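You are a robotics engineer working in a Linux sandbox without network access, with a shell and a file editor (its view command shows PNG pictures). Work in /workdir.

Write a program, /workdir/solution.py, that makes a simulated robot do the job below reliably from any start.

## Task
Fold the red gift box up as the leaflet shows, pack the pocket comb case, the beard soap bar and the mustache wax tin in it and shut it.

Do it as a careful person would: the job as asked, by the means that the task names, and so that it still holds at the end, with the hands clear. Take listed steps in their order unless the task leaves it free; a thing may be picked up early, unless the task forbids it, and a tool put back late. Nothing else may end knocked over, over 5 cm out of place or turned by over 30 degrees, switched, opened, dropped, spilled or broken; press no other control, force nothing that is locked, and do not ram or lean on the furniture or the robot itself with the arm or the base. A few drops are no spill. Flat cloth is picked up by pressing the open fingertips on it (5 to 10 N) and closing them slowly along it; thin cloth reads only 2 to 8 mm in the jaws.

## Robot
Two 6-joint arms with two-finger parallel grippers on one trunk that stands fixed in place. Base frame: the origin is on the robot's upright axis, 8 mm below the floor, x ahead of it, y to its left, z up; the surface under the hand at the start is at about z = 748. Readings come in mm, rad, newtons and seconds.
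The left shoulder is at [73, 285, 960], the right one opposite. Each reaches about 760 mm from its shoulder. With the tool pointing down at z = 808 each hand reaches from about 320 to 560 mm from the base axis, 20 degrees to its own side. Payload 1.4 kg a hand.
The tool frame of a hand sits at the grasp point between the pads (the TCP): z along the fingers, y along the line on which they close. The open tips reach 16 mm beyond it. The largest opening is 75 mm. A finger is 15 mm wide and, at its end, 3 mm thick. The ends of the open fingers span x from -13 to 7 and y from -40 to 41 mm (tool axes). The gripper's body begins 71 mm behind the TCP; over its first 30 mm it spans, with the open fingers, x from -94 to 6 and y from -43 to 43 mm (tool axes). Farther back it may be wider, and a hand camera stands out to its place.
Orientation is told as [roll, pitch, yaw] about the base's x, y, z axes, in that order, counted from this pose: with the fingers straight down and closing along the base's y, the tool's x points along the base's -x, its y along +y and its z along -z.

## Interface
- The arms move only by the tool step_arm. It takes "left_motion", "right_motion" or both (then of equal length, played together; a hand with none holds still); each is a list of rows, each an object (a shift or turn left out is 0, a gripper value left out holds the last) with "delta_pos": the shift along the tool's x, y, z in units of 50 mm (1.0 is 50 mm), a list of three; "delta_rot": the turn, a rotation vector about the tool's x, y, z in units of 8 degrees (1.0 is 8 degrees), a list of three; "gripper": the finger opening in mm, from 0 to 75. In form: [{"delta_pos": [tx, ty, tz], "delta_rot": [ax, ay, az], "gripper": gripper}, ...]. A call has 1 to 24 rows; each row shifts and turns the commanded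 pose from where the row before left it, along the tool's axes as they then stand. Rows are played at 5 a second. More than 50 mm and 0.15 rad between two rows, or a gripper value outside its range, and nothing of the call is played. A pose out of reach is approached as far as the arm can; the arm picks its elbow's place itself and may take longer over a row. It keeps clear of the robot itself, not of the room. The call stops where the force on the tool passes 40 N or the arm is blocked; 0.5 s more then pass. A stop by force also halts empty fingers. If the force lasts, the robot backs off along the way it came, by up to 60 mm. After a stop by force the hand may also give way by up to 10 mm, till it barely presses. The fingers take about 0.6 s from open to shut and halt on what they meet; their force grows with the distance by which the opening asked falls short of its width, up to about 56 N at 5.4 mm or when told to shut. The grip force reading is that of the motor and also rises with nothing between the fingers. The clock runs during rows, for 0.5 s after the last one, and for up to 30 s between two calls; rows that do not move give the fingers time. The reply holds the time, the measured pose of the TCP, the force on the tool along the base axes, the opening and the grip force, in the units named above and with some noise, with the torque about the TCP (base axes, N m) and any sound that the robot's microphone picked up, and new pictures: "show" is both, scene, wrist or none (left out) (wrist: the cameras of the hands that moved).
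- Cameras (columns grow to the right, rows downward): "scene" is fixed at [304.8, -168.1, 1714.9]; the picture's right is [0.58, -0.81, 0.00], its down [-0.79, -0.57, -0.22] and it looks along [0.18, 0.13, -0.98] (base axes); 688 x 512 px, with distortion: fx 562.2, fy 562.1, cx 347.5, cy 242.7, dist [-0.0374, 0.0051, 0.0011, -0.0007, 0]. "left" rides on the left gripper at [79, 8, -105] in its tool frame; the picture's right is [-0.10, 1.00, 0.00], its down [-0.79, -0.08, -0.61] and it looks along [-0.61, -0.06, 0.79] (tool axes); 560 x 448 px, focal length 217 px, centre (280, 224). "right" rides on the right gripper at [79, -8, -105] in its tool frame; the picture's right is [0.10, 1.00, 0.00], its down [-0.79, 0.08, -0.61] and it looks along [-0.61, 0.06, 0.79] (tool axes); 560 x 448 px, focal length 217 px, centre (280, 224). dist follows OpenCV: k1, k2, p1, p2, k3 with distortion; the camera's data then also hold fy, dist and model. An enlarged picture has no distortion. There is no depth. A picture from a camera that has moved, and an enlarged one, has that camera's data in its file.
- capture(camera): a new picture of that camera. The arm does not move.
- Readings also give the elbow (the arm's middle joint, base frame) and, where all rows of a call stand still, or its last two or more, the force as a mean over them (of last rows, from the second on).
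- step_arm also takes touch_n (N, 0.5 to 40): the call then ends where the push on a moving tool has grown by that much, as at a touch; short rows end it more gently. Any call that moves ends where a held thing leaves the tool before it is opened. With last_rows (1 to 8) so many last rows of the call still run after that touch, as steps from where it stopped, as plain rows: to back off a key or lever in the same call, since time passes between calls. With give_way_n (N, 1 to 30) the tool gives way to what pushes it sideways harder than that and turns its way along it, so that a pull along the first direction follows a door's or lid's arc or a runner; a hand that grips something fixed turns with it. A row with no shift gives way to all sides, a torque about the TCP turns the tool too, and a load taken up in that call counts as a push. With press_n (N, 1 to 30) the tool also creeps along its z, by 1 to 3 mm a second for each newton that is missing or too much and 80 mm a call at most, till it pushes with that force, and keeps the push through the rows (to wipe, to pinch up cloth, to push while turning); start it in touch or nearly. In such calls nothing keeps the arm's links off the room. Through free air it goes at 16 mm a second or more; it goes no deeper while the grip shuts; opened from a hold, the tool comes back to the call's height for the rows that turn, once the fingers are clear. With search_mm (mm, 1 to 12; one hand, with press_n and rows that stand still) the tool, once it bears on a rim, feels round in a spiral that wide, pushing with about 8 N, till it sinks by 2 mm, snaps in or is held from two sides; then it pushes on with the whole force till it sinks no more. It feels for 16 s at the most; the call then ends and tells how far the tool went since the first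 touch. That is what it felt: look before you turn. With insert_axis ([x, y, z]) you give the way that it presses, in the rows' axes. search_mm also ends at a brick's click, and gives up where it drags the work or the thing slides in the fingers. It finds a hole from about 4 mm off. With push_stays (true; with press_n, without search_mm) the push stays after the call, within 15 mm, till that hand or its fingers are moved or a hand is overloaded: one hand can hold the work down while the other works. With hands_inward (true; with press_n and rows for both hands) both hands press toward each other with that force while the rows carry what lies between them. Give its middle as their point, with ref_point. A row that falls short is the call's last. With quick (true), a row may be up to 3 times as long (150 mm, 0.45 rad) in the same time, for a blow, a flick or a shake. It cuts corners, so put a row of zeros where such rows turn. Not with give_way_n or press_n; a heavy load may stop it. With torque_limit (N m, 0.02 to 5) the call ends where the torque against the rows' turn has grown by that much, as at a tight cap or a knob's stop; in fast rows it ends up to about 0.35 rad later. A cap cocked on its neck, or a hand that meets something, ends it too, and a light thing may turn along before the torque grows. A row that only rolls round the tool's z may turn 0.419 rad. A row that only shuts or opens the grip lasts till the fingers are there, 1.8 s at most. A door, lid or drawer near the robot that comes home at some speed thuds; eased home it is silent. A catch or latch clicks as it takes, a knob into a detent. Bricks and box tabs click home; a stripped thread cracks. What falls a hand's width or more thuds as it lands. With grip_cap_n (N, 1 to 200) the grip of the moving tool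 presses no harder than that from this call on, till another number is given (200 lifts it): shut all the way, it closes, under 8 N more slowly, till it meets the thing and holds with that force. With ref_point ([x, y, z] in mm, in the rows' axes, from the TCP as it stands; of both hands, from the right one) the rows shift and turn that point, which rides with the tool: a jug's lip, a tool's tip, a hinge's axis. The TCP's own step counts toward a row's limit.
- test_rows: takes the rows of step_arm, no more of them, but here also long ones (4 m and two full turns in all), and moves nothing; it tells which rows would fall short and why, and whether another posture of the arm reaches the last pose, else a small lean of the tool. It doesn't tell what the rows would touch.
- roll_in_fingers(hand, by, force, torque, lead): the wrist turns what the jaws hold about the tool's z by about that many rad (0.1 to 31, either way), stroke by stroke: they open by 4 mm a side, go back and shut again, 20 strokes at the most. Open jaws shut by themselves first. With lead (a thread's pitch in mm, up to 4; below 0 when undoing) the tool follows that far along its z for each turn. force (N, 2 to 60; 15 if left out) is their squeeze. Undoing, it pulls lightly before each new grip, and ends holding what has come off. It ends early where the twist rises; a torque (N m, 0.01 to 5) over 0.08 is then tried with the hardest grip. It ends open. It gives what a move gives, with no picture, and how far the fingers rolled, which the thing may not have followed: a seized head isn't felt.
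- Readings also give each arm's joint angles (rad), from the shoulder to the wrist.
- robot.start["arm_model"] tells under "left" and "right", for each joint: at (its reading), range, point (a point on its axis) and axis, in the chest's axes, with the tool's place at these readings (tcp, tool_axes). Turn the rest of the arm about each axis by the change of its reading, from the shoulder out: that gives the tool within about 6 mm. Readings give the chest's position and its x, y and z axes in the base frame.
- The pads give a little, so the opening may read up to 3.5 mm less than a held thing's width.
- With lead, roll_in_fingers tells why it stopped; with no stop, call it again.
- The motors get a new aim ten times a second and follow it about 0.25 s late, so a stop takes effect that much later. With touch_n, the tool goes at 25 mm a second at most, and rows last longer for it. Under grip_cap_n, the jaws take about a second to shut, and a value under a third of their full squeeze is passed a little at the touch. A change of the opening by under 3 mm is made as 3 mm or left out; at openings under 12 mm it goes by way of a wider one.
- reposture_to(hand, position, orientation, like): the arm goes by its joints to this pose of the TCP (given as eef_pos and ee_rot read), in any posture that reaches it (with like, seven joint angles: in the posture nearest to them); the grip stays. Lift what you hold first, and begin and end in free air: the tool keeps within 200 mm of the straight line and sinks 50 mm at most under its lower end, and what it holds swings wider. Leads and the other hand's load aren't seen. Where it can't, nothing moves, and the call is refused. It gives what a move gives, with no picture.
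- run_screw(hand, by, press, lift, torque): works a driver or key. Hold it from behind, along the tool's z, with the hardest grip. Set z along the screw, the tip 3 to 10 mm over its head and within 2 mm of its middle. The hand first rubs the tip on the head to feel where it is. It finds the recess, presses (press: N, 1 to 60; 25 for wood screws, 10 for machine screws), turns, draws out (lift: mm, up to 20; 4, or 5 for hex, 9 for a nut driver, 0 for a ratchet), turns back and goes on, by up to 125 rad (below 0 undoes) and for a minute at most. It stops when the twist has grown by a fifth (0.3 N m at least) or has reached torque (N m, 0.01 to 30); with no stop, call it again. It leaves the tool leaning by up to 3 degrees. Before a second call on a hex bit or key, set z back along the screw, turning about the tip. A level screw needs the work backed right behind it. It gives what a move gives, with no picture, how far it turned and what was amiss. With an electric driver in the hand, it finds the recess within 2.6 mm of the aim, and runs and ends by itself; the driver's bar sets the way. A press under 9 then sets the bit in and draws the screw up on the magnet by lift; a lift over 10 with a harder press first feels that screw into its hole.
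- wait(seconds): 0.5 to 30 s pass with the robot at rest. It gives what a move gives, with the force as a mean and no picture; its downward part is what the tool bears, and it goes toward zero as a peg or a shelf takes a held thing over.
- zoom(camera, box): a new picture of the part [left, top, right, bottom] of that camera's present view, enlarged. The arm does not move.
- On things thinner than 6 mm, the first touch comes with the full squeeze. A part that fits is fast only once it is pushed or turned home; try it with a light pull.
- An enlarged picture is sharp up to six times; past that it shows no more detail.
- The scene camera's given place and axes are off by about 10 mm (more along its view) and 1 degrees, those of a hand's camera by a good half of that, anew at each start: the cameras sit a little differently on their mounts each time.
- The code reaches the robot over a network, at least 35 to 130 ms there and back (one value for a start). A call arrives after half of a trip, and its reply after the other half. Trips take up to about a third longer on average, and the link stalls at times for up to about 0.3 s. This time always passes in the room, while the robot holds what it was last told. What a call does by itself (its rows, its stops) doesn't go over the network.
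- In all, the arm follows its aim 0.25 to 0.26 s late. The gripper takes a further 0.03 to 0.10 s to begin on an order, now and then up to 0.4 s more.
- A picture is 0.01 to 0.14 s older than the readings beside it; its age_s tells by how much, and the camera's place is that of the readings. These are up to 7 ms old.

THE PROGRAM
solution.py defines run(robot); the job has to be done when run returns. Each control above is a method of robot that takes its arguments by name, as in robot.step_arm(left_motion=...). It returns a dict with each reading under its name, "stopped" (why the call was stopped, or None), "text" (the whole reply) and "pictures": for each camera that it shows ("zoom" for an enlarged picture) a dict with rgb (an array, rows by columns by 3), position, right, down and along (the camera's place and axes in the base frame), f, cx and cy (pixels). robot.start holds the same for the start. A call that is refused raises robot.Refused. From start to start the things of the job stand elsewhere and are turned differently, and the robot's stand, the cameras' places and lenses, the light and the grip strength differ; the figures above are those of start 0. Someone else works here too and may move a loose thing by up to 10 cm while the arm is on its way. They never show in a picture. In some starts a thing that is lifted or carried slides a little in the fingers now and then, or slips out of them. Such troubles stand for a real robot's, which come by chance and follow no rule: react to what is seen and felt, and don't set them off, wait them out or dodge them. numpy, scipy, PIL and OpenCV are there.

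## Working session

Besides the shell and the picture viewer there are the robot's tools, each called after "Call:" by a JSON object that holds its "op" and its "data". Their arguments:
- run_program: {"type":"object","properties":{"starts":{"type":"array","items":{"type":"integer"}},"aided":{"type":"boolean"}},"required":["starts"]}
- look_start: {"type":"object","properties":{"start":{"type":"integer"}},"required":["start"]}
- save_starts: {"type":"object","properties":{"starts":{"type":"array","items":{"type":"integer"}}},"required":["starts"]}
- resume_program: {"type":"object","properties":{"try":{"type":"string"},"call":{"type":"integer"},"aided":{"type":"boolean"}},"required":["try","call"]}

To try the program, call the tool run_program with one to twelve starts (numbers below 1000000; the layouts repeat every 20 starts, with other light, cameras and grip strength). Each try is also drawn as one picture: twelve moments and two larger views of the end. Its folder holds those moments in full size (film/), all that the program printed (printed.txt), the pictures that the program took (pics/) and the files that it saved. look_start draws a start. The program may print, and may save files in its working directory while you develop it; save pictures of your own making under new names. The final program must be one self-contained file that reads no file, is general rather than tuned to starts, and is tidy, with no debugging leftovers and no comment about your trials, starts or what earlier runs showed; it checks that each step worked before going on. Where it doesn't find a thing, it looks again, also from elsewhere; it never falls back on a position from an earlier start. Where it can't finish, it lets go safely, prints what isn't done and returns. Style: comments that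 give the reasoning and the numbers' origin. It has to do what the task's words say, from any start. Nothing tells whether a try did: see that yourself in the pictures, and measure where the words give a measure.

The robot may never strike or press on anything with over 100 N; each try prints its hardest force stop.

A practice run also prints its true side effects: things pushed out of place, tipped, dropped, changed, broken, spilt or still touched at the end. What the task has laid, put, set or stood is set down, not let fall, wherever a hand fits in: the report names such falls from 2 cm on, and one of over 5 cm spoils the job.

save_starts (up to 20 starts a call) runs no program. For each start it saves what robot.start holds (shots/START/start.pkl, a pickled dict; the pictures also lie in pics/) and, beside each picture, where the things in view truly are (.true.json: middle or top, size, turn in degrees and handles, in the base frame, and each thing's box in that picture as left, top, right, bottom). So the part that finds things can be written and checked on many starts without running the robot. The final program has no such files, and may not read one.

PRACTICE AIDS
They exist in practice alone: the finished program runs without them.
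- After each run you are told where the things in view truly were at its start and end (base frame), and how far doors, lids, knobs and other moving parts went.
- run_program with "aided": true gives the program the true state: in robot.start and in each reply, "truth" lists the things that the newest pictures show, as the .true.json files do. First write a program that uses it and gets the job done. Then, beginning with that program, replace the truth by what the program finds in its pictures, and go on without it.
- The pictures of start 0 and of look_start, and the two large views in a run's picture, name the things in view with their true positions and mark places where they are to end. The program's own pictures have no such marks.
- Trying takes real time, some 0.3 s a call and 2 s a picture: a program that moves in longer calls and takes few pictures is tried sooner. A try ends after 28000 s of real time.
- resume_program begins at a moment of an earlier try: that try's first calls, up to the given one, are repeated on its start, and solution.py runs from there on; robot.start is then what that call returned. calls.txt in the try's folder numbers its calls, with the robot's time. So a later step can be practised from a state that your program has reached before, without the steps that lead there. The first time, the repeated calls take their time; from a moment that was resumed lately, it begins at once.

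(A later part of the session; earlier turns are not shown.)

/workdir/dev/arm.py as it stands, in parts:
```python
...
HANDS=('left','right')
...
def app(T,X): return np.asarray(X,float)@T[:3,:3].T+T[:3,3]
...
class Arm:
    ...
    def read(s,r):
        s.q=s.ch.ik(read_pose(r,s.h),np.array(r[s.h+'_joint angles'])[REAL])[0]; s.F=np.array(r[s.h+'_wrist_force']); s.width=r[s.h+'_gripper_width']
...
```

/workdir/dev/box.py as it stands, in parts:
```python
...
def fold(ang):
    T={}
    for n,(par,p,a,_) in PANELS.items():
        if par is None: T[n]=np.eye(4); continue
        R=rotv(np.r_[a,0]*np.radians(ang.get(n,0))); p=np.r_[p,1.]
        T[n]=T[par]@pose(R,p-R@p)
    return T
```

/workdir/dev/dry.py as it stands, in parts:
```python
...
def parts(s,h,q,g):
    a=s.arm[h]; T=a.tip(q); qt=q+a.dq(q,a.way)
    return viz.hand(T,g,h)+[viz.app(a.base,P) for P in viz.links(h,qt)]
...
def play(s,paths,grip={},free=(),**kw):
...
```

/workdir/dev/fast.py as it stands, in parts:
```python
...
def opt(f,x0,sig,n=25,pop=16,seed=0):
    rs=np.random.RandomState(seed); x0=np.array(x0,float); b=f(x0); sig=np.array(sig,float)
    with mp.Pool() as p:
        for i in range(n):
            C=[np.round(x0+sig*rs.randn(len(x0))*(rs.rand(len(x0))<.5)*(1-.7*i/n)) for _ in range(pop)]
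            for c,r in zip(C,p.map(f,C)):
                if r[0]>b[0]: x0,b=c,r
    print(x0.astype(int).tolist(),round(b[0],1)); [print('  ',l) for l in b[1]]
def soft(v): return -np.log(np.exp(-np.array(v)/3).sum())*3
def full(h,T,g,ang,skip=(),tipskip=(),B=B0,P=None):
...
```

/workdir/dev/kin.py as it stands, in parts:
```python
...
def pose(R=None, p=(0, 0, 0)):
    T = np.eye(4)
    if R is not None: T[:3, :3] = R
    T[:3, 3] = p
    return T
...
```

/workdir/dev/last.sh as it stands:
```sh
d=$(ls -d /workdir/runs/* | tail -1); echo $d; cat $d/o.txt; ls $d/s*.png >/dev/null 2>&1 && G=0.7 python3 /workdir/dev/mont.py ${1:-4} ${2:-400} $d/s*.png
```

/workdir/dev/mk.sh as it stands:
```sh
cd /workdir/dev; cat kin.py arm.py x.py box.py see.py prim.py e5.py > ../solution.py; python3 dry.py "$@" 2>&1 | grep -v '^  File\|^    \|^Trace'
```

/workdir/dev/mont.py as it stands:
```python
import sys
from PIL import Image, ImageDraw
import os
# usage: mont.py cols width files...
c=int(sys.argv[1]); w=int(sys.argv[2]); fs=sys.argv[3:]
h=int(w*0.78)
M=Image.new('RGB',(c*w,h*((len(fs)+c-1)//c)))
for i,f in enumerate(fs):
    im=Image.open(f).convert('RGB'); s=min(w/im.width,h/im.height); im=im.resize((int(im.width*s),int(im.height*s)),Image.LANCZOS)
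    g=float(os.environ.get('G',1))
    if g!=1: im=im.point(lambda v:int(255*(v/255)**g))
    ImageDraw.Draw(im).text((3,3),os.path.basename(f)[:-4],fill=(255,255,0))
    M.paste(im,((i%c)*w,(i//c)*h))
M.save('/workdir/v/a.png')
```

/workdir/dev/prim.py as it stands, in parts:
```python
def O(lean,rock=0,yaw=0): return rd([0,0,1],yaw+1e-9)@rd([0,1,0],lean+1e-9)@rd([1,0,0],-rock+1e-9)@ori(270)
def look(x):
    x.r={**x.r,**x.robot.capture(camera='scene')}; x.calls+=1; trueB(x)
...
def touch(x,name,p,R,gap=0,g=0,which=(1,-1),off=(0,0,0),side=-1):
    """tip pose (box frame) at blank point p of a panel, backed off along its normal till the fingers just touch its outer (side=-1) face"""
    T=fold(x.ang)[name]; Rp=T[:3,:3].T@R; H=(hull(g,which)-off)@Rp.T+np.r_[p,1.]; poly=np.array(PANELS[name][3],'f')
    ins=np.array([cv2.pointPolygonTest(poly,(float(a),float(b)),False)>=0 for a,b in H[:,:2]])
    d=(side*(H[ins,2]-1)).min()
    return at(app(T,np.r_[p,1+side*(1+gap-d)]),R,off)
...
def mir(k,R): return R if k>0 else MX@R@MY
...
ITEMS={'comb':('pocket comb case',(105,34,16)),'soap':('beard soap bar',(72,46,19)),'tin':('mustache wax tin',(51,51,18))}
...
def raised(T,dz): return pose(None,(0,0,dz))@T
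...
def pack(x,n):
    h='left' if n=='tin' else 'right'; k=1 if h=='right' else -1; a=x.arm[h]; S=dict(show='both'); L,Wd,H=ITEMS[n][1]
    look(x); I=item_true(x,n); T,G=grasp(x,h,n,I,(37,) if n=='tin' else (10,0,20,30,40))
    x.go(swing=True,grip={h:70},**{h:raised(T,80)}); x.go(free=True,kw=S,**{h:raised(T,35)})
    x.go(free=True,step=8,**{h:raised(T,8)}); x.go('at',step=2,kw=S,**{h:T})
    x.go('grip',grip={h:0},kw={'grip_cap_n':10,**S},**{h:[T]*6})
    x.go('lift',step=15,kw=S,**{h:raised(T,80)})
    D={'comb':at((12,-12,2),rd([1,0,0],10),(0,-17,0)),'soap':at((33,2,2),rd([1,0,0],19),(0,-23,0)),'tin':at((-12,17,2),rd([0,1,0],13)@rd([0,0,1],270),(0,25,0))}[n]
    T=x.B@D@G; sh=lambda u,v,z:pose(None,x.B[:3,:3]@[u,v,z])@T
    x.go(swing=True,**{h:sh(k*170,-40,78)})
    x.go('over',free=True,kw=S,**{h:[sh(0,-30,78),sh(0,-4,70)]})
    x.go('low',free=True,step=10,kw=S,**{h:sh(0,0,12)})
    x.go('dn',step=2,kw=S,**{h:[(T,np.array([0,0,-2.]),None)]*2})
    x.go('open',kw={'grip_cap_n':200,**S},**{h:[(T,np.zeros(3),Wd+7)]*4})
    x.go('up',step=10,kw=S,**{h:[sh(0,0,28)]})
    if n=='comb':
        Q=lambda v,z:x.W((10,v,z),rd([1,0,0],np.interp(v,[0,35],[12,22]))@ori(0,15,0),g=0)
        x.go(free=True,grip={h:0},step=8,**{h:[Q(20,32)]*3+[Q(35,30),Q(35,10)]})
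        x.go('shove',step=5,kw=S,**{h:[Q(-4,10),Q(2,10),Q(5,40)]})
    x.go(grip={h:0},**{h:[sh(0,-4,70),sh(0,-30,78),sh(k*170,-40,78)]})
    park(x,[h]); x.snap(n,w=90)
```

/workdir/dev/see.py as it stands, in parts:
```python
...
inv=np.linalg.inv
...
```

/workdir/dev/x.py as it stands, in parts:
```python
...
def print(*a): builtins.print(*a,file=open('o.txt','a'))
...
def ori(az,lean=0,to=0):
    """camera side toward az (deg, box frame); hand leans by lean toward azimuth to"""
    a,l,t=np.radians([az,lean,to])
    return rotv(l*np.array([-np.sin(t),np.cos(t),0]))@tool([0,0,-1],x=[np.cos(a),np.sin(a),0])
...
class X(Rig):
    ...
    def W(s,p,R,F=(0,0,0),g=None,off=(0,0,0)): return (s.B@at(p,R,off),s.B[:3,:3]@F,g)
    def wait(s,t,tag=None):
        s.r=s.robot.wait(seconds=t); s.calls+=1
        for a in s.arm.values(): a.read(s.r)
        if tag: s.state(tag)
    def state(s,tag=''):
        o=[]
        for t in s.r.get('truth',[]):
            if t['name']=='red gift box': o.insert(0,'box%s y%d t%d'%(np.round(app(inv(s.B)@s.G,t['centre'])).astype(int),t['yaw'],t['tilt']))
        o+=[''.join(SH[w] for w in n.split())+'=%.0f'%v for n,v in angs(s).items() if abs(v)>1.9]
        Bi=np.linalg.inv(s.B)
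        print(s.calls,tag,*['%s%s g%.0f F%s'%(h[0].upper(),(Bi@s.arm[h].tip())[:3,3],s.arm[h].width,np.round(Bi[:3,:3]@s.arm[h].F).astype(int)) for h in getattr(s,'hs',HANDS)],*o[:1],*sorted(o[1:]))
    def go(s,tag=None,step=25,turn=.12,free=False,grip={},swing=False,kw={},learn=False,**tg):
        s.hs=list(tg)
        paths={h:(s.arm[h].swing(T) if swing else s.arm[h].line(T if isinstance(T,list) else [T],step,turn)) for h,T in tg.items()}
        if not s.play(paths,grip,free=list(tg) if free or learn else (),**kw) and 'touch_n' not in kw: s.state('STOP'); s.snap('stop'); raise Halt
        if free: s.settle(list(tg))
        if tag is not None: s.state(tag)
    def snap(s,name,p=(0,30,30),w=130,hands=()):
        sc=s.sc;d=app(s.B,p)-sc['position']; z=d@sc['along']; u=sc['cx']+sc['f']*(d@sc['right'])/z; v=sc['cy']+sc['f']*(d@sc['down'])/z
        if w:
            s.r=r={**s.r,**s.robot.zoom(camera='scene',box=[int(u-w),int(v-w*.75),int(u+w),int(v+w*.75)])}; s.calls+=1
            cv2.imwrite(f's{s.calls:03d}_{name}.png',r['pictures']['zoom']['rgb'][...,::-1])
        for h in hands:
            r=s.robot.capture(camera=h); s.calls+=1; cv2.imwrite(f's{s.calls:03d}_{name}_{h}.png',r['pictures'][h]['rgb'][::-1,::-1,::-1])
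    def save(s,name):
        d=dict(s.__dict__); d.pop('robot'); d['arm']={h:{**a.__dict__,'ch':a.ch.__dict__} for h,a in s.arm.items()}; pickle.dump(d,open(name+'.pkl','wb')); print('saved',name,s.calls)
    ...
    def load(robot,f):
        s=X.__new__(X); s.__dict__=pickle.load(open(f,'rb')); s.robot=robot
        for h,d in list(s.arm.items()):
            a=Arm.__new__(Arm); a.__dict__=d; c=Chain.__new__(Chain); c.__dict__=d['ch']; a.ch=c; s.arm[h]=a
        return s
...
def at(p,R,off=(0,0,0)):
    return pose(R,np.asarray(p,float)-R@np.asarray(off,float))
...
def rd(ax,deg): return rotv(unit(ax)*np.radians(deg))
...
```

View /workdir/v/a.png

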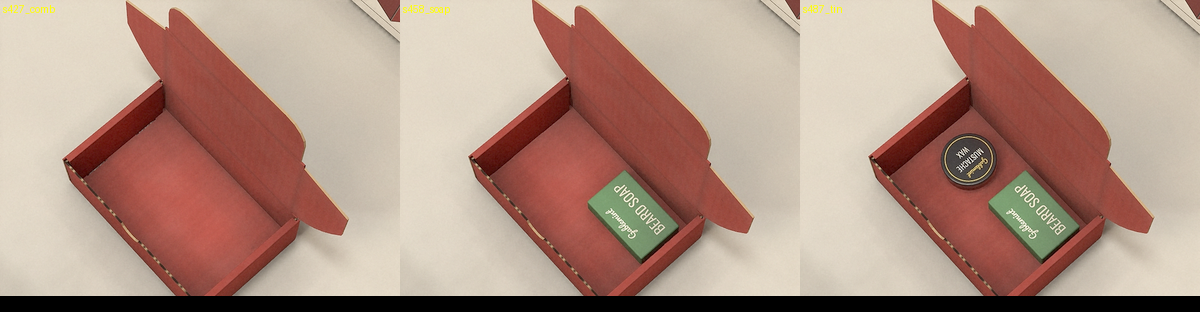

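```bash
cd /workdir/dev && python3 - <<'E'
s=open('prim.py').read()
s=s.replace("    x.go('grip',grip={h:0},kw={'grip_cap_n':10,**S},**{h:[T]*6})\n","    shut(x,h,12); x.state('grip')\n")
s+='''def shut(x,h,cap):
    a=x.arm[h]
    for _ in range(6):
        w=a.width; x.play({h:[(a.goal,a.force,0)]*4},grip_cap_n=cap)
        if w-a.width<1: break
'''
open('prim.py','w').write(s)
s=open('x.py').read()
s=s.replace("if abs(v)>1.9]","if abs(v)>1.9 and not any(w in n for w in getattr(s,'mute',()))]")
open('x.py','w').write(s)
E
cat > e5.py <<'E'
def run(robot):
    x=X.load(robot,'/workdir/runs/083_start2/c.pkl'); x.ang.update({'right wing':0,'back':90,'front':90,'lid':0}); x.mute=('wall','ear')
    for n in ITEMS: pack(x,n)
    look(x); x.save('a')
E
sh mk.sh | grep -v 'WARN\|HIT'
```

```text
(no output)
```

Call:
{"op": "resume_program", "data": {"try": "083_start2", "call": 397, "aided": true}}

```text
start 2: the program ran to its end; ended at 860 s after 94 calls; force stops 0; side effects: none; picture: runs/085_start2/film.png
truly, at the start (base frame, mm): red gift box middle [294.0, -11.0, 740.0], turned -96.0 degrees; pocket comb case middle [451.0, -274.0, 747.0], turned 103.0 degrees; red gift box inside top [298.0, -12.0, 741.0], turned -96.0 degrees; beard soap bar middle [376.0, -442.0, 749.0], turned -41.0 degrees; mustache wax tin middle [416.0, 338.0, 748.0], turned 178.0 degrees; red gift box front wall middle [210.0, -2.0, 740.0], turned to 0.0 degrees (shut 90.0, open 0.0); red gift box left outer wall middle [306.0, 106.0, 740.0], turned to -0.0 degrees (shut 90.0, open 0.0); red gift box left front ear middle [223.0, 107.0, 740.0], turned to -0.0 degrees (shut 90.0, open 0.0); red gift box left wall top middle [310.0, 137.0, 740.0], turned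 to 0.0 degrees (shut 90.0, open 0.0); red gift box right wall top middle [279.0, -159.0, 740.0], turned to 0.0 degrees (shut 90.0, open 0.0); red gift box right inner wall middle [276.0, -190.0, 740.0], turned to 0.0 degrees (shut 90.0, open 0.0); red gift box back wall middle [379.0, -20.0, 740.0], turned to -0.0 degrees (shut 90.0, open 0.0); red gift box right outer wall middle [282.0, -128.0, 740.0], turned to -0.0 degrees (shut 90.0, open 0.0); red gift box left back ear middle [389.0, 90.0, 740.0], turned to 0.0 degrees (shut 90.0, open 0.0); red gift box left inner wall middle [313.0, 167.0, 740.0], turned to 0.0 degrees (shut 90.0, open 0.0); red gift box right back ear middle [366.0, -130.0, 740.0], turned to 0.0 degrees (shut 90.0, open 0.0)
truly, at the end (base frame, mm): red gift box middle [389.0, 1.0, 740.0], turned -91.0 degrees; pocket comb case middle [358.0, -14.0, 749.0], turned -96.0 degrees; red gift box inside top [393.0, 1.0, 741.0], turned -91.0 degrees; beard soap bar middle [410.0, -36.0, 751.0], turned 89.0 degrees; mustache wax tin middle [405.0, 42.0, 750.0], turned 179.0 degrees; red gift box right lid wing middle [444.0, -102.0, 855.0], turned to -2.2 degrees (shut 90.0, open 0.0); red gift box left lid wing middle [448.0, 101.0, 855.0], turned to 0.1 degrees (shut 90.0, open 0.0); red gift box right wall top middle [387.0, -85.0, 798.0], turned to 91.2 degrees (shut 90.0, open 0.0); red gift box left wall top middle [391.0, 87.0, 798.0], turned to 96.0 degrees (shut 90.0, open 0.0); red gift box left front ear middle [360.0, 88.0, 768.0], turned to 89.5 degrees (shut 90.0, open 0.0); red gift box right outer wall middle [387.0, -87.0, 770.0], turned to 89.5 degrees (shut 90.0, open 0.0); red gift box left outer wall middle [391.0, 90.0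, 770.0], turned to 89.6 degrees (shut 90.0, open 0.0); red gift box right inner wall middle [387.0, -82.0, 770.0], turned to 88.1 degrees (shut 90.0, open 0.0); red gift box left inner wall middle [391.0, 85.0, 769.0], turned to 84.1 degrees (shut 90.0, open 0.0)
truly, parts that move: red gift box front wall turns from 90 (shut) to 0 (open) degrees: 0 at the start, 0 to 89.4 on the way, 89.4 at the end; red gift box left outer wall turns from 90 (shut) to 0 (open) degrees: -0 at the start, -0 to 89.6 on the way, 89.6 at the end; red gift box left front ear turns from 90 (shut) to 0 (open) degrees: -0 at the start, -0 to 89.5 on the way, 89.5 at the end; red gift box left wall top turns from 90 (shut) to 0 (open) degrees: 0 at the start, 0 to 96.1 on the way, 96 at the end; red gift box right wall top turns from 90 (shut) to 0 (open) degrees: 0 at the start, 0 to 91.2 on the way, 91.2 at the end; red gift box right inner wall turns from 90 (shut) to 0 (open) degrees: 0 at the start, 0 to 88.1 on the way, 88.1 at the end; red gift box back wall turns from 90 (shut) to 0 (open) degrees: -0 at the start, -0 to 89.4 on the way, 89.4 at the end; red gift box right outer wall turns from 90 (shut) to 0 (open) degrees: -0 at the start, -0 to 89.5 on the way, 89.5 at the end
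```

```bash
cd /workdir && sh dev/last.sh 3 400 | cut -c1-75
```

```text
/workdir/runs/085_start2
406 at R[273.4  69.7   6.1] g70 F[ 0 -1  1] box[0 0 1] y-91 t0 Rlg=-2
408 grip R[275.2  68.7   4.8] g33 F[0 0 0] box[0 0 1] y-91 t0 Rlg=-2
409 lift R[275.7  66.9  85.2] g33 F[ 0  0 -2] box[0 0 1] y-91 t0 Rlg=-2
415 over R[10.1 -2.5 78.9] g33 F[-1  0 -1] box[0 0 1] y-91 t0 Rlg=-2
420 low R[11.4  4.7 22. ] g33 F[-2  1  0] box[0 0 1] y-91 t0 Rlg=-2
421 dn R[14.   1.3  8.9] g33 F[0 0 2] box[0 0 1] y-91 t0 Rlg=-2
422 open R[13.1  3.   9.5] g41 F[ 0 -1  0] box[0 0 1] y-91 t0 Rlg=-2
423 up R[12.   4.3 36.8] g41 F[ 0  0 -1] box[0 0 1] y-91 t0 Rlg=-2
429 shove R[ 9.9  4.1 39.5] g0 F[0 0 0] box[0 0 1] y-91 t0
443 at R[443.1  -3.    3.8] g70 F[0 0 1] box[0 0 1] y-91 t0 Rlg=-2
445 grip R[443.4  -3.4   2.2] g46 F[ 0  1 -1] box[0 0 1] y-91 t0 Rlg=-2
446 lift R[442.6  -4.7  82.9] g46 F[ 0 -1 -2] box[0 0 1] y-91 t0 Rlg=-2
452 over R[32.8 17.7 84.2] g46 F[-1  1  0] box[0 0 1] y-91 t0 Rlg=-2
453 low R[31.1 20.1 26.5] g46 F[ 0 -1  1] box[0 0 1] y-91 t0 Rlg=-2
454 dn R[36.  18.6 11.4] g46 F[0 0 1] box[0 0 1] y-91 t0 Rlg=-2
455 open R[35.9 21.9 13.4] g53 F[ 0 -1  1] box[-1 -1  1] y-91 t0 Rlg=-2
456 up R[34.3 23.8 42.6] g53 F[ 0 -1  0] box[-1 -1  1] y-91 t0 Rlg=-2
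471 at L[-338.5   19.2    6.3] g70 F[-1 -2  1] box[0 0 1] y-91 t0 Rlg=-2
473 grip L[-339.1   19.5    6.1] g50 F[ 0 -1  0] box[0 0 1] y-91 t0 Rlg=-2
474 lift L[-337.6   19.    86.9] g50 F[-1  0 -1] box[0 0 1] y-91 t0 Rlg=-2
480 over L[-35.4  10.7  85.3] g50 F[0 0 1] box[0 0 1] y-91 t0
484 low L[-35.7  16.4  26.3] g50 F[ 2  1 -1] box[0 0 1] y-91 t0
485 dn L[-39.3  12.9  13.1] g50 F[-2 -2  4] box[0 0 1] y-91 t0
486 open L[-38.7  14.7  13.5] g57 F[-2 -2  1] box[1 1 1] y-91 t0
487 up L[-34.6  19.1  37.6] g57 F[0 0 0] box[1 1 1] y-91 t0
saved a 491
```

View /workdir/v/a.png

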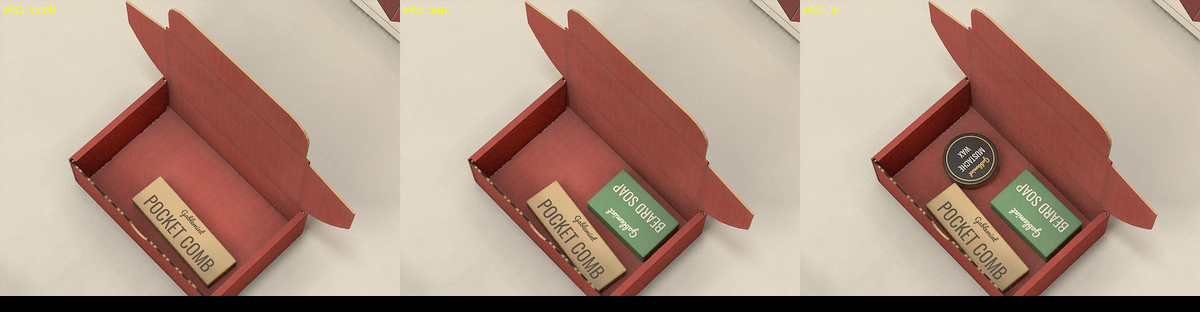

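```bash
cd /workdir; cd dev; sed -i "s/Q(-4,10),Q(2,10),Q(5,40)/Q(2,10),Q(7,10),Q(8,40)/; s/at((12,-12,2)/at((8,-12,2)/; s/at((33,2,2)/at((28,2,2)/; s/at((-12,17,2)/at((-15,17,2)/; s/x.W((10,v,z),rd/x.W((7,v,z),rd/" prim.py; cat > r8.py <<'E'
from fast import *
ang={'back':90,'front':90}
for h in HANDS:
    for n in ('outer','top','inner','front ear','back ear'): ang[h+' '+n]=90
def t(h,l,tk,rho,flip,r=28,u=62,w=0):
    k=1 if h=='right' else -1; A={**ang,'lid':l,'tuck':tk,'left wing':w,'right wing':w}
    T=fold(A)['tuck']@pose(mir(k,rd([0,0,1],rho+1e-9)@O(90)@rd([0,0,1],180*flip+1e-9)),(k*u,223.7+r,1)); P,d,cl=full(h,T,2,A,tipskip=('tuck',))
    return '%3d/%-4d%-12s'%(min(d.values()),cl[0],cl[1][:11] if cl[0]<5 else '')
for flip in (0,1):
  for rho in (-20,0,20,45): print('roll',flip,rho,*[t('right',0,a,rho,flip) for a in (0,45,90,120,145)])
for flip in (0,1):
  for rho in (-40,-20,0): print('close',flip,rho,*[t('right',l,a,rho,flip,24,w=94) for l,a in ((0,85),(30,95),(55,105),(68,105),(75,100))])
E
python3 r8.py
```

```text
roll 0 -20  -9/9                 -9/9                 -9/-3  2:right win    6/-8  2:right win    4/-8  2:right win 
roll 0 0   6/15                 7/15                -9/15               -35/3   2:right win   -9/-6  2:right win 
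roll 0 20  21/14                31/14                -9/14               -38/11               -136/1   2:right win 
roll 0 45  38/11                35/11                -9/11               -62/-4  8:front      -142/-11 8:right fro 
roll 1 -20 -24/-8  8:right win   -9/-8  6:right win   -9/-6  6:right win   -9/-6  5:right win   14/-6  5:right win 
roll 1 0  -9/1   1:right win   -9/-7  5:right win    6/-5  6:right win    6/-7  6:right win    6/-7  5:right win 
roll 1 20   6/13                14/10                -9/0   5:right win   -9/-3  5:right win   -9/-7  5:right win 
roll 1 45  11/11                15/11                -9/11               -36/10               -42/-11 11:right ou 
close 0 -40  -9/-4  0:right win    0/-4  0:right win    7/-4  0:right win    6/-4  0:right win    6/-4  0:right win 
close 0 -20  -9/0   0:right win    4/0   0:right win   -9/-3  0:right win   -9/-3  0:right win   -9/-4  0:right fro 
close 0 0  -9/3   0:right win  -41/0   0:right win  -62/-2  0:right win  -72/-4  4:right out  -83/-4  0:right fro 
close 1 -40  -9/-4  4:right win   -9/-4  4:right win   35/-4  4:right win   40/-4  4:right win   41/-4  4:right win 
close 1 -20  -9/-4  4:right win   10/-4  4:right win   18/-4  4:right win   17/-4  4:right win    5/-4  4:right win 
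close 1 0   6/-2  4:right win   -9/-2  4:right win   -9/-3  4:right win  -27/-3  4:right win  -39/-3  4:right out 
```

```bash
cd /workdir/dev; cat >> prim.py <<'E'
def tuck(x,top=145):
    S=dict(show='both'); x.ang.update({'lid':0,'tuck':0,'left wing':0})
    def G(d,g=None,N=0): return (x.B@fold(x.ang)['left wing']@at([-88,188,1],mir(-1,rd([0,0,1],30)@O(90)),(0,0,d)),np.array([0,0,-N]),g)
    def T(t,gap=0,f=1,tt=None):
        x.ang['tuck']=t; R=rd([1,0,0],np.interp(t if tt is None else tt,[0,60,150],[-8,5,20]))@ori(360,35,0)
        return (x.B@touch(x,'tuck',(-15,223.7+42),R,gap),x.B[:3,:3]@fold(x.ang)['tuck'][:3,2]*f*(gap==0),0)
    x.go(swing=True,grip=dict(left=35,right=0),left=G(90)[0],right=pose(None,x.B[:3,:3]@[150,0,40])@T(0,15)[0])
    x.go('on',free=True,left=[G(0)],right=[raised(T(0,15)[0],30)],kw=S); shut(x,'left',40)
    x.go('at',free=True,right=[T(0,12)]); x.go(left=[G(0,N=3)])
    for seg in ((0,15,30,45),(60,75,90,105),(120,135,top)): x.go('t',step=8,kw=S,right=[T(t) for t in seg])
    x.wait(7,'held'); e=.65*top-5
    x.go('rel',step=8,kw=S,right=[T(t,0,0,top) for t in np.linspace(top,e,5)[1:]]+[T(e,25,0,top)]); x.ang['tuck']=e
    x.go('off',left=[G(0),G(0,30),G(0),G(0),G(90)],right=[pose(None,x.B[:3,:3]@[190,0,0])@T(e,25,0,top)[0]],kw=S)
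E
cat > e5.py <<'E'
def run(robot):
    x=X.load(robot,'/workdir/runs/085_start2/a.pkl')
    tuck(x); look(x); x.save('a'); x.snap('a')
E
A=1 sh mk.sh
```

```text
   WARN rows 7 joint (3, 'r4') gap (84.8, 2, 4) body 239 low 102 tip 102
on rows 7 joint (3, 'r4') gap (84.8, 2, 4) body 239 low 102 tip 102
at rows 2 joint (12, 'r4') gap (81.6, 2, 5) body 245 low 102 tip 190 l4:lid=6 l1:left wing=0
t rows 8 joint (20, 'r4') gap (80.8, 6, 1) body 245 low 102 tip 194 l4:lid=6 l1:left wing=0 r0:tuck=3
t rows 8 joint (47, 'r4') gap (67.3, 6, 6) body 209 low 102 tip 99 l4:lid=6 l1:left wing=0 r0:tuck=4
t rows 5 joint (64, 'r3') gap (60.3, 6, 6) body 200 low 102 tip 133 l4:lid=6 l1:left wing=0 r4:tuck=4
rel rows 12 joint (64, 'r3') gap (64.4, 6, 6) body 197 low 102 tip 145 l4:lid=6 l1:left wing=0
off rows 8 joint (23, 'l6') gap (146.3, 6, 6) body 218 low 102 tip 102
```

```bash
cd /workdir/dev; sed -i "s/\[-8,5,20\]))@ori(360,35,0)/[-3,5,20]))@ori(360,40,0)/; s/(-15,223.7+42)/(-25,223.7+41)/" prim.py; sh mk.sh
```

```text
(no output)
```

Call:
{"op": "resume_program", "data": {"try": "085_start2", "call": 491, "aided": true}}

```text
start 2: the program ran to its end; ended at 896 s after 21 calls; force stops 0; side effects: none; picture: runs/086_start2/film.png
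truly, at the start (base frame, mm): red gift box middle [294.0, -11.0, 740.0], turned -96.0 degrees; pocket comb case middle [451.0, -274.0, 747.0], turned 103.0 degrees; red gift box inside top [298.0, -12.0, 741.0], turned -96.0 degrees; beard soap bar middle [376.0, -442.0, 749.0], turned -41.0 degrees; mustache wax tin middle [416.0, 338.0, 748.0], turned 178.0 degrees; red gift box front wall middle [210.0, -2.0, 740.0], turned to 0.0 degrees (shut 90.0, open 0.0); red gift box left outer wall middle [306.0, 106.0, 740.0], turned to -0.0 degrees (shut 90.0, open 0.0); red gift box left front ear middle [223.0, 107.0, 740.0], turned to -0.0 degrees (shut 90.0, open 0.0); red gift box left wall top middle [310.0, 137.0, 740.0], turned to 0.0 degrees (shut 90.0, open 0.0); red gift box right wall top middle [279.0, -159.0, 740.0], turned to 0.0 degrees (shut 90.0, open 0.0); red gift box right inner wall middle [276.0, -190.0, 740.0], turned to 0.0 degrees (shut 90.0, open 0.0); red gift box back wall middle [379.0, -20.0, 740.0], turned to -0.0 degrees (shut 90.0, open 0.0); red gift box right outer wall middle [282.0, -128.0, 740.0], turned to -0.0 degrees (shut 90.0, open 0.0); red gift box left back ear middle [389.0, 90.0, 740.0], turned to 0.0 degrees (shut 90.0, open 0.0); red gift box left inner wall middle [313.0, 167.0, 740.0], turned to 0.0 degrees (shut 90.0, open 0.0); red gift box right back ear middle [366.0, -130.0, 740.0], turned to 0.0 degrees (shut 90.0, open 0.0)
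truly, at the end (base frame, mm): red gift box middle [367.0, 24.0, 740.0], turned -110.0 degrees; pocket comb case middle [333.0, 19.0, 749.0], turned -114.0 degrees; red gift box inside top [371.0, 22.0, 741.0], turned -110.0 degrees; beard soap bar middle [375.0, -18.0, 751.0], turned 71.0 degrees; mustache wax tin middle [395.0, 58.0, 750.0], turned 160.0 degrees; red gift box left lid wing middle [451.0, 102.0, 855.0], turned to 5.5 degrees (shut 90.0, open 0.0); red gift box right lid wing middle [385.0, -91.0, 855.0], turned to -2.2 degrees (shut 90.0, open 0.0); red gift box left wall top middle [396.0, 105.0, 798.0], turned to 95.9 degrees (shut 90.0, open 0.0); red gift box tuck flap middle [407.0, 9.0, 932.0], turned to 23.3 degrees (shut 90.0, open 0.0); red gift box left outer wall middle [397.0, 107.0, 770.0], turned to 89.6 degrees (shut 90.0, open 0.0); red gift box left back ear middle [426.0, 94.0, 768.0], turned to 89.5 degrees (shut 90.0, open 0.0); red gift box left inner wall middle [395.0, 103.0, 769.0], turned to 84.1 degrees (shut 90.0, open 0.0); red gift box left front ear middle [366.0, 116.0, 768.0], turned to 89.5 degrees (shut 90.0, open 0.0); red gift box lid middle [419.0, 5.0, 853.0], turned to 1.4 degrees (shut 90.0, open 0.0); red gift box right wall top middle [338.0, -57.0, 798.0], turned to 91.2 degrees (shut 90.0, open 0.0); red gift box right back ear middle [368.0, -68.0, 768.0], turned to 89.5 degrees (shut 90.0, open 0.0)
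truly, parts that move: red gift box front wall turns from 90 (shut) to 0 (open) degrees: 0 at the start, 0 to 89.4 on the way, 89.4 at the end; red gift box left outer wall turns from 90 (shut) to 0 (open) degrees: -0 at the start, -0 to 89.6 on the way, 89.6 at the end; red gift box left front ear turns from 90 (shut) to 0 (open) degrees: -0 at the start, -0 to 89.5 on the way, 89.5 at the end; red gift box left wall top turns from 90 (shut) to 0 (open) degrees: 0 at the start, 0 to 96.1 on the way, 95.9 at the end; red gift box right wall top turns from 90 (shut) to 0 (open) degrees: 0 at the start, 0 to 91.2 on the way, 91.2 at the end; red gift box right inner wall turns from 90 (shut) to 0 (open) degrees: 0 at the start, 0 to 88.1 on the way, 88.1 at the end; red gift box back wall turns from 90 (shut) to 0 (open) degrees: -0 at the start, -0 to 89.9 on the way, 89.9 at the end; red gift box right outer wall turns from 90 (shut) to 0 (open) degrees: -0 at the start, -0 to 89.5 on the way, 89.5 at the end
```

```bash
cd /workdir && sh dev/last.sh 3 400
```

```text
/workdir/runs/086_start2
497 on L[-85.5  55.1 134.6] g35 F[1 0 1] R[-25.8  78.2 237.2] g0 F[-1  4  0] box[0 0 1] y-91 t0 Rlg=-2
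503 at R[-24.4  76.3 210.4] g0 F[ 1 -2  0] box[0 1 1] y-92 t0 Rlg=-2
505 t R[-25.9  37.2 207.3] g0 F[0 3 2] box[-12 -14   1] y-102 t0 Llg=10 Rlg=-2 tk=10
506 t R[-28.6  31.4 183.3] g0 F[0 3 2] box[-18 -19   1] y-107 t0 Llg=14 Rlg=-2 tk=26
507 t R[-28.   45.9 167.4] g0 F[ 4 -1  7] box[-11 -11   2] y-101 t0 Llg=8 Rlg=-2 l=2 tk=44
508 held R[-28.2  46.  167.3] g0 F[ 4 -1  6] box[-12 -11   1] y-101 t0 Llg=8 Rlg=-2 l=2 tk=44
509 rel R[-22.6  19.2 202. ] g0 F[ 1 -1 -2] box[-24 -23   1] y-111 t0 Llg=19 Rlg=-2 tk=23
510 off L[-165.1   55.   177. ] g30 F[ 1 -3  0] R[165.1  16.8 205.1] g0 F[0 2 0] box[-23 -22   1] y-110 t0 Llg=6 Rlg=-2 tk=23
saved a 511
```

```bash
cd /workdir; cd dev; cat > r8.py <<'E'
from fast import *
ang={'back':90,'front':90}
for h in HANDS:
    for n in ('outer','top','inner','front ear','back ear'): ang[h+' '+n]=90
for x0 in (385,355):
  for az in (180,0):
    for u in (-30,0,30): print('hold',x0,az,u,[round(parts('left',pose(ori(az,l,180),(u,55,200)),2,BB(x0,0))[1]['jm']) for l in (0,10,20,30)])
for x0 in (385,420):
 for rho in (0,15,30):
  o=[]
  for a in (0,30,60,90,105,120,135):
    A={**ang,'tuck':a,'left wing':92,'right wing':92}; T=fold(A)['tuck']@pose(rd([0,0,1],90-rho)@O(90),(20,232,1)); P,d,cl=full('right',T,6,A,skip=('tuck',),B=BB(x0,0))
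    o.append('%d,%d,%d,%d'%(*d.values(),cl[0]))
  print('slot',x0,rho,*o)
E
python3 r8.py
```

```text
hold 385 180 -30 [-9, 1, 15, 26]
hold 385 180 0 [-9, -9, 12, 25]
hold 385 180 30 [-9, -9, 5, 23]
hold 385 0 -30 [-9, 0, 3, 5]
hold 385 0 0 [-9, -9, -9, 0]
hold 385 0 30 [-9, -9, -9, -9]
hold 355 180 -30 [-9, 9, 20, 30]
hold 355 180 0 [-9, 4, 18, 30]
hold 355 180 30 [-9, -9, 15, 29]
hold 355 0 -30 [-9, -9, 1, 3]
hold 355 0 0 [-9, -9, -9, -9]
hold 355 0 30 [-9, -9, -9, -9]
slot 385 0 -9,275,186,7 42,223,201,7 41,141,179,7 5,23,125,7 -9,-12,31,5 -9,-42,-59,0 -9,-42,-41,-25
slot 385 15 13,274,195,5 59,223,208,5 46,141,176,5 -9,18,125,5 -9,-32,29,4 -9,-42,34,0 -9,-42,-87,-23
slot 385 30 30,269,200,2 60,223,212,2 36,143,171,2 -9,19,120,2 -9,-35,40,2 -9,-42,0,0 -9,-42,6,-27
slot 420 0 -9,307,187,7 40,254,199,7 44,165,179,7 8,47,125,7 -9,21,47,5 -9,-9,-57,0 -9,-42,15,-25
slot 420 15 -9,305,189,5 57,254,204,5 52,164,176,5 1,40,125,5 -9,2,39,4 -9,-42,44,0 -9,-42,-26,-23
slot 420 30 23,300,195,2 58,254,208,2 42,158,171,2 -9,42,125,2 -9,-7,39,2 -9,-42,44,0 -9,-42,6,-27
```

```bash
cd /workdir/dev; cat > r8.py <<'E'
from fast import *
ang={'back':90,'front':90}
for h in HANDS:
    for n in ('outer','top','inner','front ear','back ear'): ang[h+' '+n]=90
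class x: pass
def f(p):
    v=[];o=[]
    for w in (0,30,60,95,125,155):
        x.ang={**ang,'right wing':w}; R=ori(*[np.interp(w,[0,155],c) for c in zip(p[:3],p[3:])]); T=touch(x,'right wing',(120,114.3+62),R)
        P,d,cl=full('right',T,0,x.ang,tipskip=('right wing',)); back=-app(np.linalg.inv(fold(x.ang)['right wing']),T[:3,3])[2]
        v+=[d['jm']/2,d['body']/2,cl[0],16-back]; o.append((w,[round(a) for a in d.values()],cl,round(back,1)))
    return soft(v)-.01*np.abs(p[:3]-p[3:]).sum(),o
opt(f,[20,55,25,340,55,330],[20,8,10]*2,n=14)
opt(f,[290,65,25,240,65,330],[20,8,10]*2,n=14)
E
python3 r8.py
```

```text
[41, 22, 45, 340, 28, 321] -16.2
   (0, [6, 259, 171], (-1.0, '6:tuck'), np.float64(15.4))
   (30, [-9, 239, 171], (3.2, '8:tuck'), np.float64(14.9))
   (60, [-9, 235, 170], (-1.4, '10:tuck'), np.float64(21.7))
   (95, [26, 143, 170], (-0.6, '1:right wing'), np.float64(21.6))
   (125, [54, 113, 169], (-0.6, '6:tuck'), np.float64(15.7))
   (155, [62, 194, 169], (-0.2, '6:tuck'), np.float64(9.9))
[188, 9, 33, 213, 35, 339] -10.3
   (0, [21, 267, 170], (1.3, '5:right wing'), np.float64(7.8))
   (30, [6, 253, 175], (1.6, '5:right wing'), np.float64(6.9))
   (60, [2, 235, 174], (-0.8, '8:tuck'), np.float64(13.5))
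   (95, [15, 164, 168], (0.2, '1:right wing'), np.float64(19.5))
   (125, [25, 148, 160], (6.6, '1:right wing'), np.float64(5.8))
   (155, [35, 200, 137], (0.4, '0:lid'), np.float64(3.9))
```

```bash
cd /workdir/dev; cat > r8.py <<'E'
from fast import *
ang={'back':90,'front':90}
for h in HANDS:
    for n in ('outer','top','inner','front ear','back ear'): ang[h+' '+n]=90
class x: pass
def f(a):
    w,p=a
    x.ang={**ang,'right wing':w}; T=touch(x,'right wing',(120,114.3+76),ori(*p))
    P,d=parts('right',T,0)
    if d['jm']<8: return -99,p
    P,_,cl=full('right',T,0,x.ang,skip=('right wing',),P=P); back=-app(np.linalg.inv(fold(x.ang)['right wing']),T[:3,3])[2]
    return round(min(d['jm']/2,d['body']/2,cl[0],20-back),1),p,round(d['jm']),cl,round(back)
G=[(az,l,to) for az in range(210,440,30) for l in (35,50,65) for to in (315,330,345,360,375)]
with mp.Pool() as p:
    R={w:p.map(f,[(w,g) for g in G]) for w in (0,50,100,155)}
for w in R: print(w,*sorted(R[w])[::-1][:5],sep='\n  ')
for az in range(210,440,30): print(az,[max(r[:2] for r in R[w] if r[1][0]==az) for w in R])
E
python3 r8.py | sed 's/np.float64//g'
```

```text
0
  ((14.2), (360, 50, 360), 39, (33.0, '0:lid'), 6)
  ((14.2), (360, 35, 360), 39, (30.1, '0:lid'), 6)
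  ((13.0), (270, 50, 360), 38, (27.4, '4:lid'), 7)
  ((13.0), (270, 35, 360), 34, (27.2, '4:lid'), 7)
  ((12.1), (330, 50, 360), 39, (27.5, '0:lid'), 8)
50
  ((17.0), (330, 50, 360), 39, (30.0, '0:lid'), 3)
  ((16.5), (330, 50, 345), 46, (30.9, '0:lid'), 4)
  ((16.1), (330, 35, 360), 42, (23.4, '2:tuck'), 4)
  ((15.8), (330, 65, 345), 32, (30.4, '0:lid'), 3)
  ((15.7), (330, 65, 330), 31, (33.0, '0:lid'), 4)
100
  ((17.9), (270, 50, 330), 46, (23.5, '1:tuck'), 2)
  ((17.6), (270, 50, 345), 46, (17.8, '0:lid'), 2)
  ((17.4), (360, 65, 345), 37, (28.1, '0:lid'), 3)
  ((17.4), (270, 50, 315), 39, (31.6, '0:lid'), 3)
  ((17.1), (330, 65, 345), 36, (23.1, '4:lid'), 3)
155
  (14.1, (360, 35, 315), 60, (14.1, '0:lid'), 4)
  (13.5, (360, 65, 345), 40, (13.5, '0:lid'), 3)
  (13.4, (360, 50, 330), 47, (13.4, '4:lid'), 3)
  (13.3, (330, 65, 330), 36, (13.3, '4:lid'), 4)
  (13.2, (360, 50, 315), 42, (13.2, '4:lid'), 3)
210 [((11.6), (210, 35, 375)), ((13.8), (210, 50, 360)), ((15.4), (210, 50, 360)), (10.8, (210, 65, 315))]
240 [((11.4), (240, 65, 360)), ((14.1), (240, 50, 360)), (16.7, (240, 50, 360)), (12.1, (240, 65, 315))]
270 [((13.0), (270, 50, 360)), ((14.0), (270, 50, 360)), ((17.9), (270, 50, 330)), (10.5, (270, 65, 315))]
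300 [((11.4), (300, 65, 360)), ((15.7), (300, 35, 360)), ((17.0), (300, 65, 345)), (11.8, (300, 65, 315))]
330 [((12.1), (330, 50, 360)), ((17.0), (330, 50, 360)), ((17.1), (330, 65, 345)), (13.3, (330, 65, 330))]
360 [((14.2), (360, 50, 360)), ((15.1), (360, 50, 360)), ((17.4), (360, 65, 345)), (14.1, (360, 35, 315))]
390 [((8.5), (390, 35, 360)), ((12.8), (390, 65, 345)), ((15.8), (390, 65, 345)), (10.5, (390, 50, 330))]
420 [(-99, (420, 65, 375)), (-99, (420, 65, 375)), ((5.7), (420, 65, 330)), ((6.9), (420, 65, 330))]
```

```bash
cd /workdir/dev; python3 - <<'E'
s=open('prim.py').read()
s=s[:s.index('def tuck(')]
s+='''def moved(x,T,d): return pose(None,x.B[:3,:3]@d)@(T[0] if isinstance(T,tuple) else T)
def wing(x,h,top=152):
    k=1 if h=='right' else -1; o=HANDS[k<0]; S=dict(show='both'); name=h+' wing'; x.ang.update({'lid':0,'tuck':0})
    G=lambda u,z,g=None,N=0:x.W((k*u,55,z),mir(k,ori(180,24,180)),(0,0,-N),g)
    def E(t,gap=0,f=1.):
        x.ang[name]=t; R=mir(k,ori(np.interp(t,[0,155],[360,348]),50,np.interp(t,[0,155],[362,330])))
        return (x.B@touch(x,name,(k*119,188),R,gap),x.B[:3,:3]@fold(x.ang)[name][:3,2]*f*(gap==0),0)
    x.go(swing=True,grip={o:50,h:0},**{o:G(-140,245)[0],h:moved(x,E(0,15),(k*70,0,20))})
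    x.go('on',free=True,kw=S,**{o:[G(-15,240),G(10,203)],h:[E(0,12)]}); x.go('g',kw={'grip_cap_n':200},**{o:[G(10,203,0)]*5+[G(10,203,0,4)]})
    for seg in ((0,20,45),(70,95),(115,135,top)): x.go('w',step=8,kw=S,**{h:[E(t) for t in seg]})
    x.wait(6,'held'); e=.65*top-5
    x.go('rel',step=8,kw=S,**{h:[E(t,np.interp(t,[e,top],[2,0]),0) for t in np.linspace(top,e,5)[1:]]+[E(e,15)]})
    x.go('off',kw=S,**{o:[G(10,203),G(10,203,40),G(10,203),G(10,203),G(-15,240),G(-140,245)],h:[moved(x,E(e,15),(k*90,0,20))]})
def tuck(x,top=145):
    S=dict(show='both'); x.ang.update({'lid':0})
    def G(t,d=10,g=8,l=0):
        x.ang.update(tuck=t-l,lid=l); return (x.B@fold(x.ang)['tuck']@at((0,223.7+d,1),rd([0,0,1],np.interp(t,[20,80],[65,90]))@O(90)),np.zeros(3),g)
    def T(t,gap=0,f=2,tt=None):
        x.ang.update(tuck=t,lid=0); R=rd([1,0,0],np.interp(t if tt is None else tt,[60,150],[5,20]))@ori(360,25,0)
        return (x.B@touch(x,'tuck',(0,223.7+41),R,gap),np.array([0,0,-f*(gap==0)]),0)
    x.go(swing=True,grip=dict(right=40),right=moved(x,G(0,75),(140,-30,0)))
    x.go('on',free=True,kw=S,right=[G(0,68,40),G(0,10,40)])
    x.go('slot',kw=S,right=[G(0)]*3+[G(t,l=-t/9) for t in (15,30,45,60,75,86)]); x.wait(6,'held')
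    x.go('out',kw=S,right=[G(70,l=-4),G(58),G(58,g=30),G(58,75,30)])
    x.go('at',free=True,kw=S,grip=dict(right=0),right=[moved(x,G(58,75),(0,10,25)),T(55,25),T(55,10)])
    for seg in ((55,70,85),(100,115),(130,top)): x.go('t',step=8,kw=S,right=[T(t) for t in seg])
    x.wait(7,'held'); e=.65*top-5
    x.go('rel',step=8,kw=S,right=[T(t,0,0,top) for t in np.linspace(top,e,5)[1:]]+[T(e,15,0,top)])
'''
open('prim.py','w').write(s)
E
cat > e5.py <<'E'
def run(robot):
    x=X.load(robot,'/workdir/runs/085_start2/a.pkl')
    wing(x,'right'); look(x); wing(x,'left'); look(x); x.save('a'); tuck(x); look(x); x.save('b'); x.snap('a')
E
sh mk.sh
```

```text
sol.Unreachable: left 10.4 [ 0.6  0.9  0.6  1.5  1.2 -1. ] [444.  15. 979.]
```

```bash
cd /workdir/dev; sed -i 's/G(-140,245)/G(-150,215)/g; s/G(-15,240)/G(-70,205)/g' prim.py; sh mk.sh
```

```text
   WARN rows 6 joint (43, 'r3') gap (13.9, 5, 6) body 184 low 131 tip 127
   WARN rows 6 joint (50, 'l3') gap (13.9, 2, 1) body 189 low 131 tip 127
```

```bash
cd /workdir/dev; sed -i 's/G(10,203/G(-10,203/g' prim.py; A=1 sh mk.sh | cut -c1-110
```

```text
on rows 7 joint (13, 'l4') gap (94.2, 2, 6) body 262 low 128 tip 128
g rows 7 joint (13, 'l4') gap (93.9, 6, 2) body 262 low 128 tip 99 l0:tuck=0
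w rows 7 joint (39, 'r5') gap (88.4, 6, 3) body 211 low 129 tip 127 l0:tuck=0 r0:right wing=1
w rows 6 joint (44, 'r3') gap (64.1, 6, 7) body 185 low 129 tip 127 l0:tuck=0 r0:right wing=1
w rows 6 joint (43, 'r3') gap (31.8, 5, 6) body 184 low 131 tip 127 l0:tuck=0 r4:right wing=1
rel rows 10 joint (43, 'r3') gap (45.4, 6, 7) body 183 low 130 tip 127 l0:tuck=0
off rows 12 joint (12, 'l4') gap (124.5, 6, 2) body 189 low 145 tip 142
on rows 7 joint (24, 'r4') gap (94.1, 3, 6) body 263 low 128 tip 128
g rows 7 joint (25, 'r4') gap (93.9, 6, 2) body 270 low 128 tip 99 r4:tuck=0
w rows 7 joint (37, 'l4') gap (88.4, 7, 2) body 219 low 129 tip 127 l4:left wing=1 r4:tuck=0
w rows 6 joint (45, 'l5') gap (64.1, 3, 2) body 191 low 129 tip 127 l4:left wing=1 r4:tuck=0
w rows 6 joint (50, 'l3') gap (31.8, 2, 1) body 189 low 131 tip 127 l0:left wing=2 r4:tuck=0
rel rows 10 joint (50, 'l3') gap (45.4, 3, 2) body 188 low 130 tip 127 r4:tuck=0
off rows 12 joint (23, 'r4') gap (124.5, 6, 2) body 198 low 145 tip 142
on rows 9 joint (16, 'r4') gap (131.3, 6, 2) body 201 low 150 tip 176
slot rows 20 joint (19, 'r4') gap (90.9, 6, 8) body 57 low 131 tip 131 r4:tuck=3
out rows 9 joint (28, 'r5') gap (92.3, 6, 8) body 115 low 150 tip 158
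at rows 12 joint (32, 'r4') gap (110.1, 8, 2) body 189 low 150 tip 200
t rows 6 joint (37, 'r4') gap (126.4, 6, 2) body 201 low 150 tip 99 r0:tuck=4
t rows 4 joint (51, 'r4') gap (126.1, 6, 2) body 201 low 150 tip 99 r0:tuck=4
t rows 4 joint (62, 'r4') gap (128.9, 6, 2) body 201 low 150 tip 99 r4:tuck=4
rel rows 10 joint (58, 'r4') gap (126.0, 6, 2) body 200 low 150 tip 146
```

Call:
{"op": "resume_program", "data": {"try": "085_start2", "call": 491, "aided": true}}

```text
start 2: the program ran to its end; ended at 957 s after 48 calls; force stops 0; side effects: none; picture: runs/087_start2/film.png
truly, at the start (base frame, mm): red gift box middle [294.0, -11.0, 740.0], turned -96.0 degrees; pocket comb case middle [451.0, -274.0, 747.0], turned 103.0 degrees; red gift box inside top [298.0, -12.0, 741.0], turned -96.0 degrees; beard soap bar middle [376.0, -442.0, 749.0], turned -41.0 degrees; mustache wax tin middle [416.0, 338.0, 748.0], turned 178.0 degrees; red gift box front wall middle [210.0, -2.0, 740.0], turned to 0.0 degrees (shut 90.0, open 0.0); red gift box left outer wall middle [306.0, 106.0, 740.0], turned to -0.0 degrees (shut 90.0, open 0.0); red gift box left front ear middle [223.0, 107.0, 740.0], turned to -0.0 degrees (shut 90.0, open 0.0); red gift box left wall top middle [310.0, 137.0, 740.0], turned to 0.0 degrees (shut 90.0, open 0.0); red gift box right wall top middle [279.0, -159.0, 740.0], turned to 0.0 degrees (shut 90.0, open 0.0); red gift box right inner wall middle [276.0, -190.0, 740.0], turned to 0.0 degrees (shut 90.0, open 0.0); red gift box back wall middle [379.0, -20.0, 740.0], turned to -0.0 degrees (shut 90.0, open 0.0); red gift box right outer wall middle [282.0, -128.0, 740.0], turned to -0.0 degrees (shut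 90.0, open 0.0); red gift box left back ear middle [389.0, 90.0, 740.0], turned to 0.0 degrees (shut 90.0, open 0.0); red gift box left inner wall middle [313.0, 167.0, 740.0], turned to 0.0 degrees (shut 90.0, open 0.0); red gift box right back ear middle [366.0, -130.0, 740.0], turned to 0.0 degrees (shut 90.0, open 0.0)
truly, at the end (base frame, mm): red gift box middle [417.0, 4.0, 740.0], turned -91.0 degrees; pocket comb case middle [381.0, -11.0, 749.0], turned -90.0 degrees; red gift box inside top [421.0, 4.0, 741.0], turned -91.0 degrees; beard soap bar middle [421.0, -33.0, 751.0], turned 89.0 degrees; mustache wax tin middle [423.0, 46.0, 750.0], turned 179.0 degrees; red gift box tuck flap middle [452.0, 3.0, 928.0], turned to 36.8 degrees (shut 90.0, open 0.0); red gift box lid middle [470.0, 3.0, 853.0], turned to 0.6 degrees (shut 90.0, open 0.0); red gift box right lid wing middle [447.0, -77.0, 854.0], turned to 90.3 degrees (shut 90.0, open 0.0); red gift box left lid wing middle [450.0, 84.0, 854.0], turned to 87.8 degrees (shut 90.0, open 0.0); red gift box left wall top middle [419.0, 90.0, 798.0], turned to 95.9 degrees (shut 90.0, open 0.0); red gift box right wall top middle [416.0, -82.0, 798.0], turned to 91.2 degrees (shut 90.0, open 0.0); red gift box left outer wall middle [419.0, 92.0, 770.0], turned to 89.6 degrees (shut 90.0, open 0.0); red gift box left inner wall middle [419.0, 88.0, 769.0], turned to 84.1 degrees (shut 90.0, open 0.0); red gift box left front ear middle [388.0, 91.0, 768.0], turned to 89.5 degrees (shut 90.0, open 0.0); red gift box front wall middle [361.0, 5.0, 769.0], turned to 89.5 degrees (shut 90.0, open 0.0); red gift box back wall middle [473.0, 3.0, 769.0], turned to 91.3 degrees (shut 90.0, open 0.0)
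truly, parts that move: red gift box front wall turns from 90 (shut) to 0 (open) degrees: 0 at the start, 0 to 89.5 on the way, 89.5 at the end; red gift box left outer wall turns from 90 (shut) to 0 (open) degrees: -0 at the start, -0 to 89.6 on the way, 89.6 at the end; red gift box left front ear turns from 90 (shut) to 0 (open) degrees: -0 at the start, -0 to 89.5 on the way, 89.5 at the end; red gift box left wall top turns from 90 (shut) to 0 (open) degrees: 0 at the start, 0 to 96 on the way, 95.9 at the end; red gift box right wall top turns from 90 (shut) to 0 (open) degrees: 0 at the start, 0 to 91.2 on the way, 91.2 at the end; red gift box right inner wall turns from 90 (shut) to 0 (open) degrees: 0 at the start, 0 to 88.1 on the way, 88.1 at the end; red gift box back wall turns from 90 (shut) to 0 (open) degrees: -0 at the start, -0 to 91.3 on the way, 91.3 at the end; red gift box right outer wall turns from 90 (shut) to 0 (open) degrees: -0 at the start, -0 to 89.5 on the way, 89.5 at the end
```

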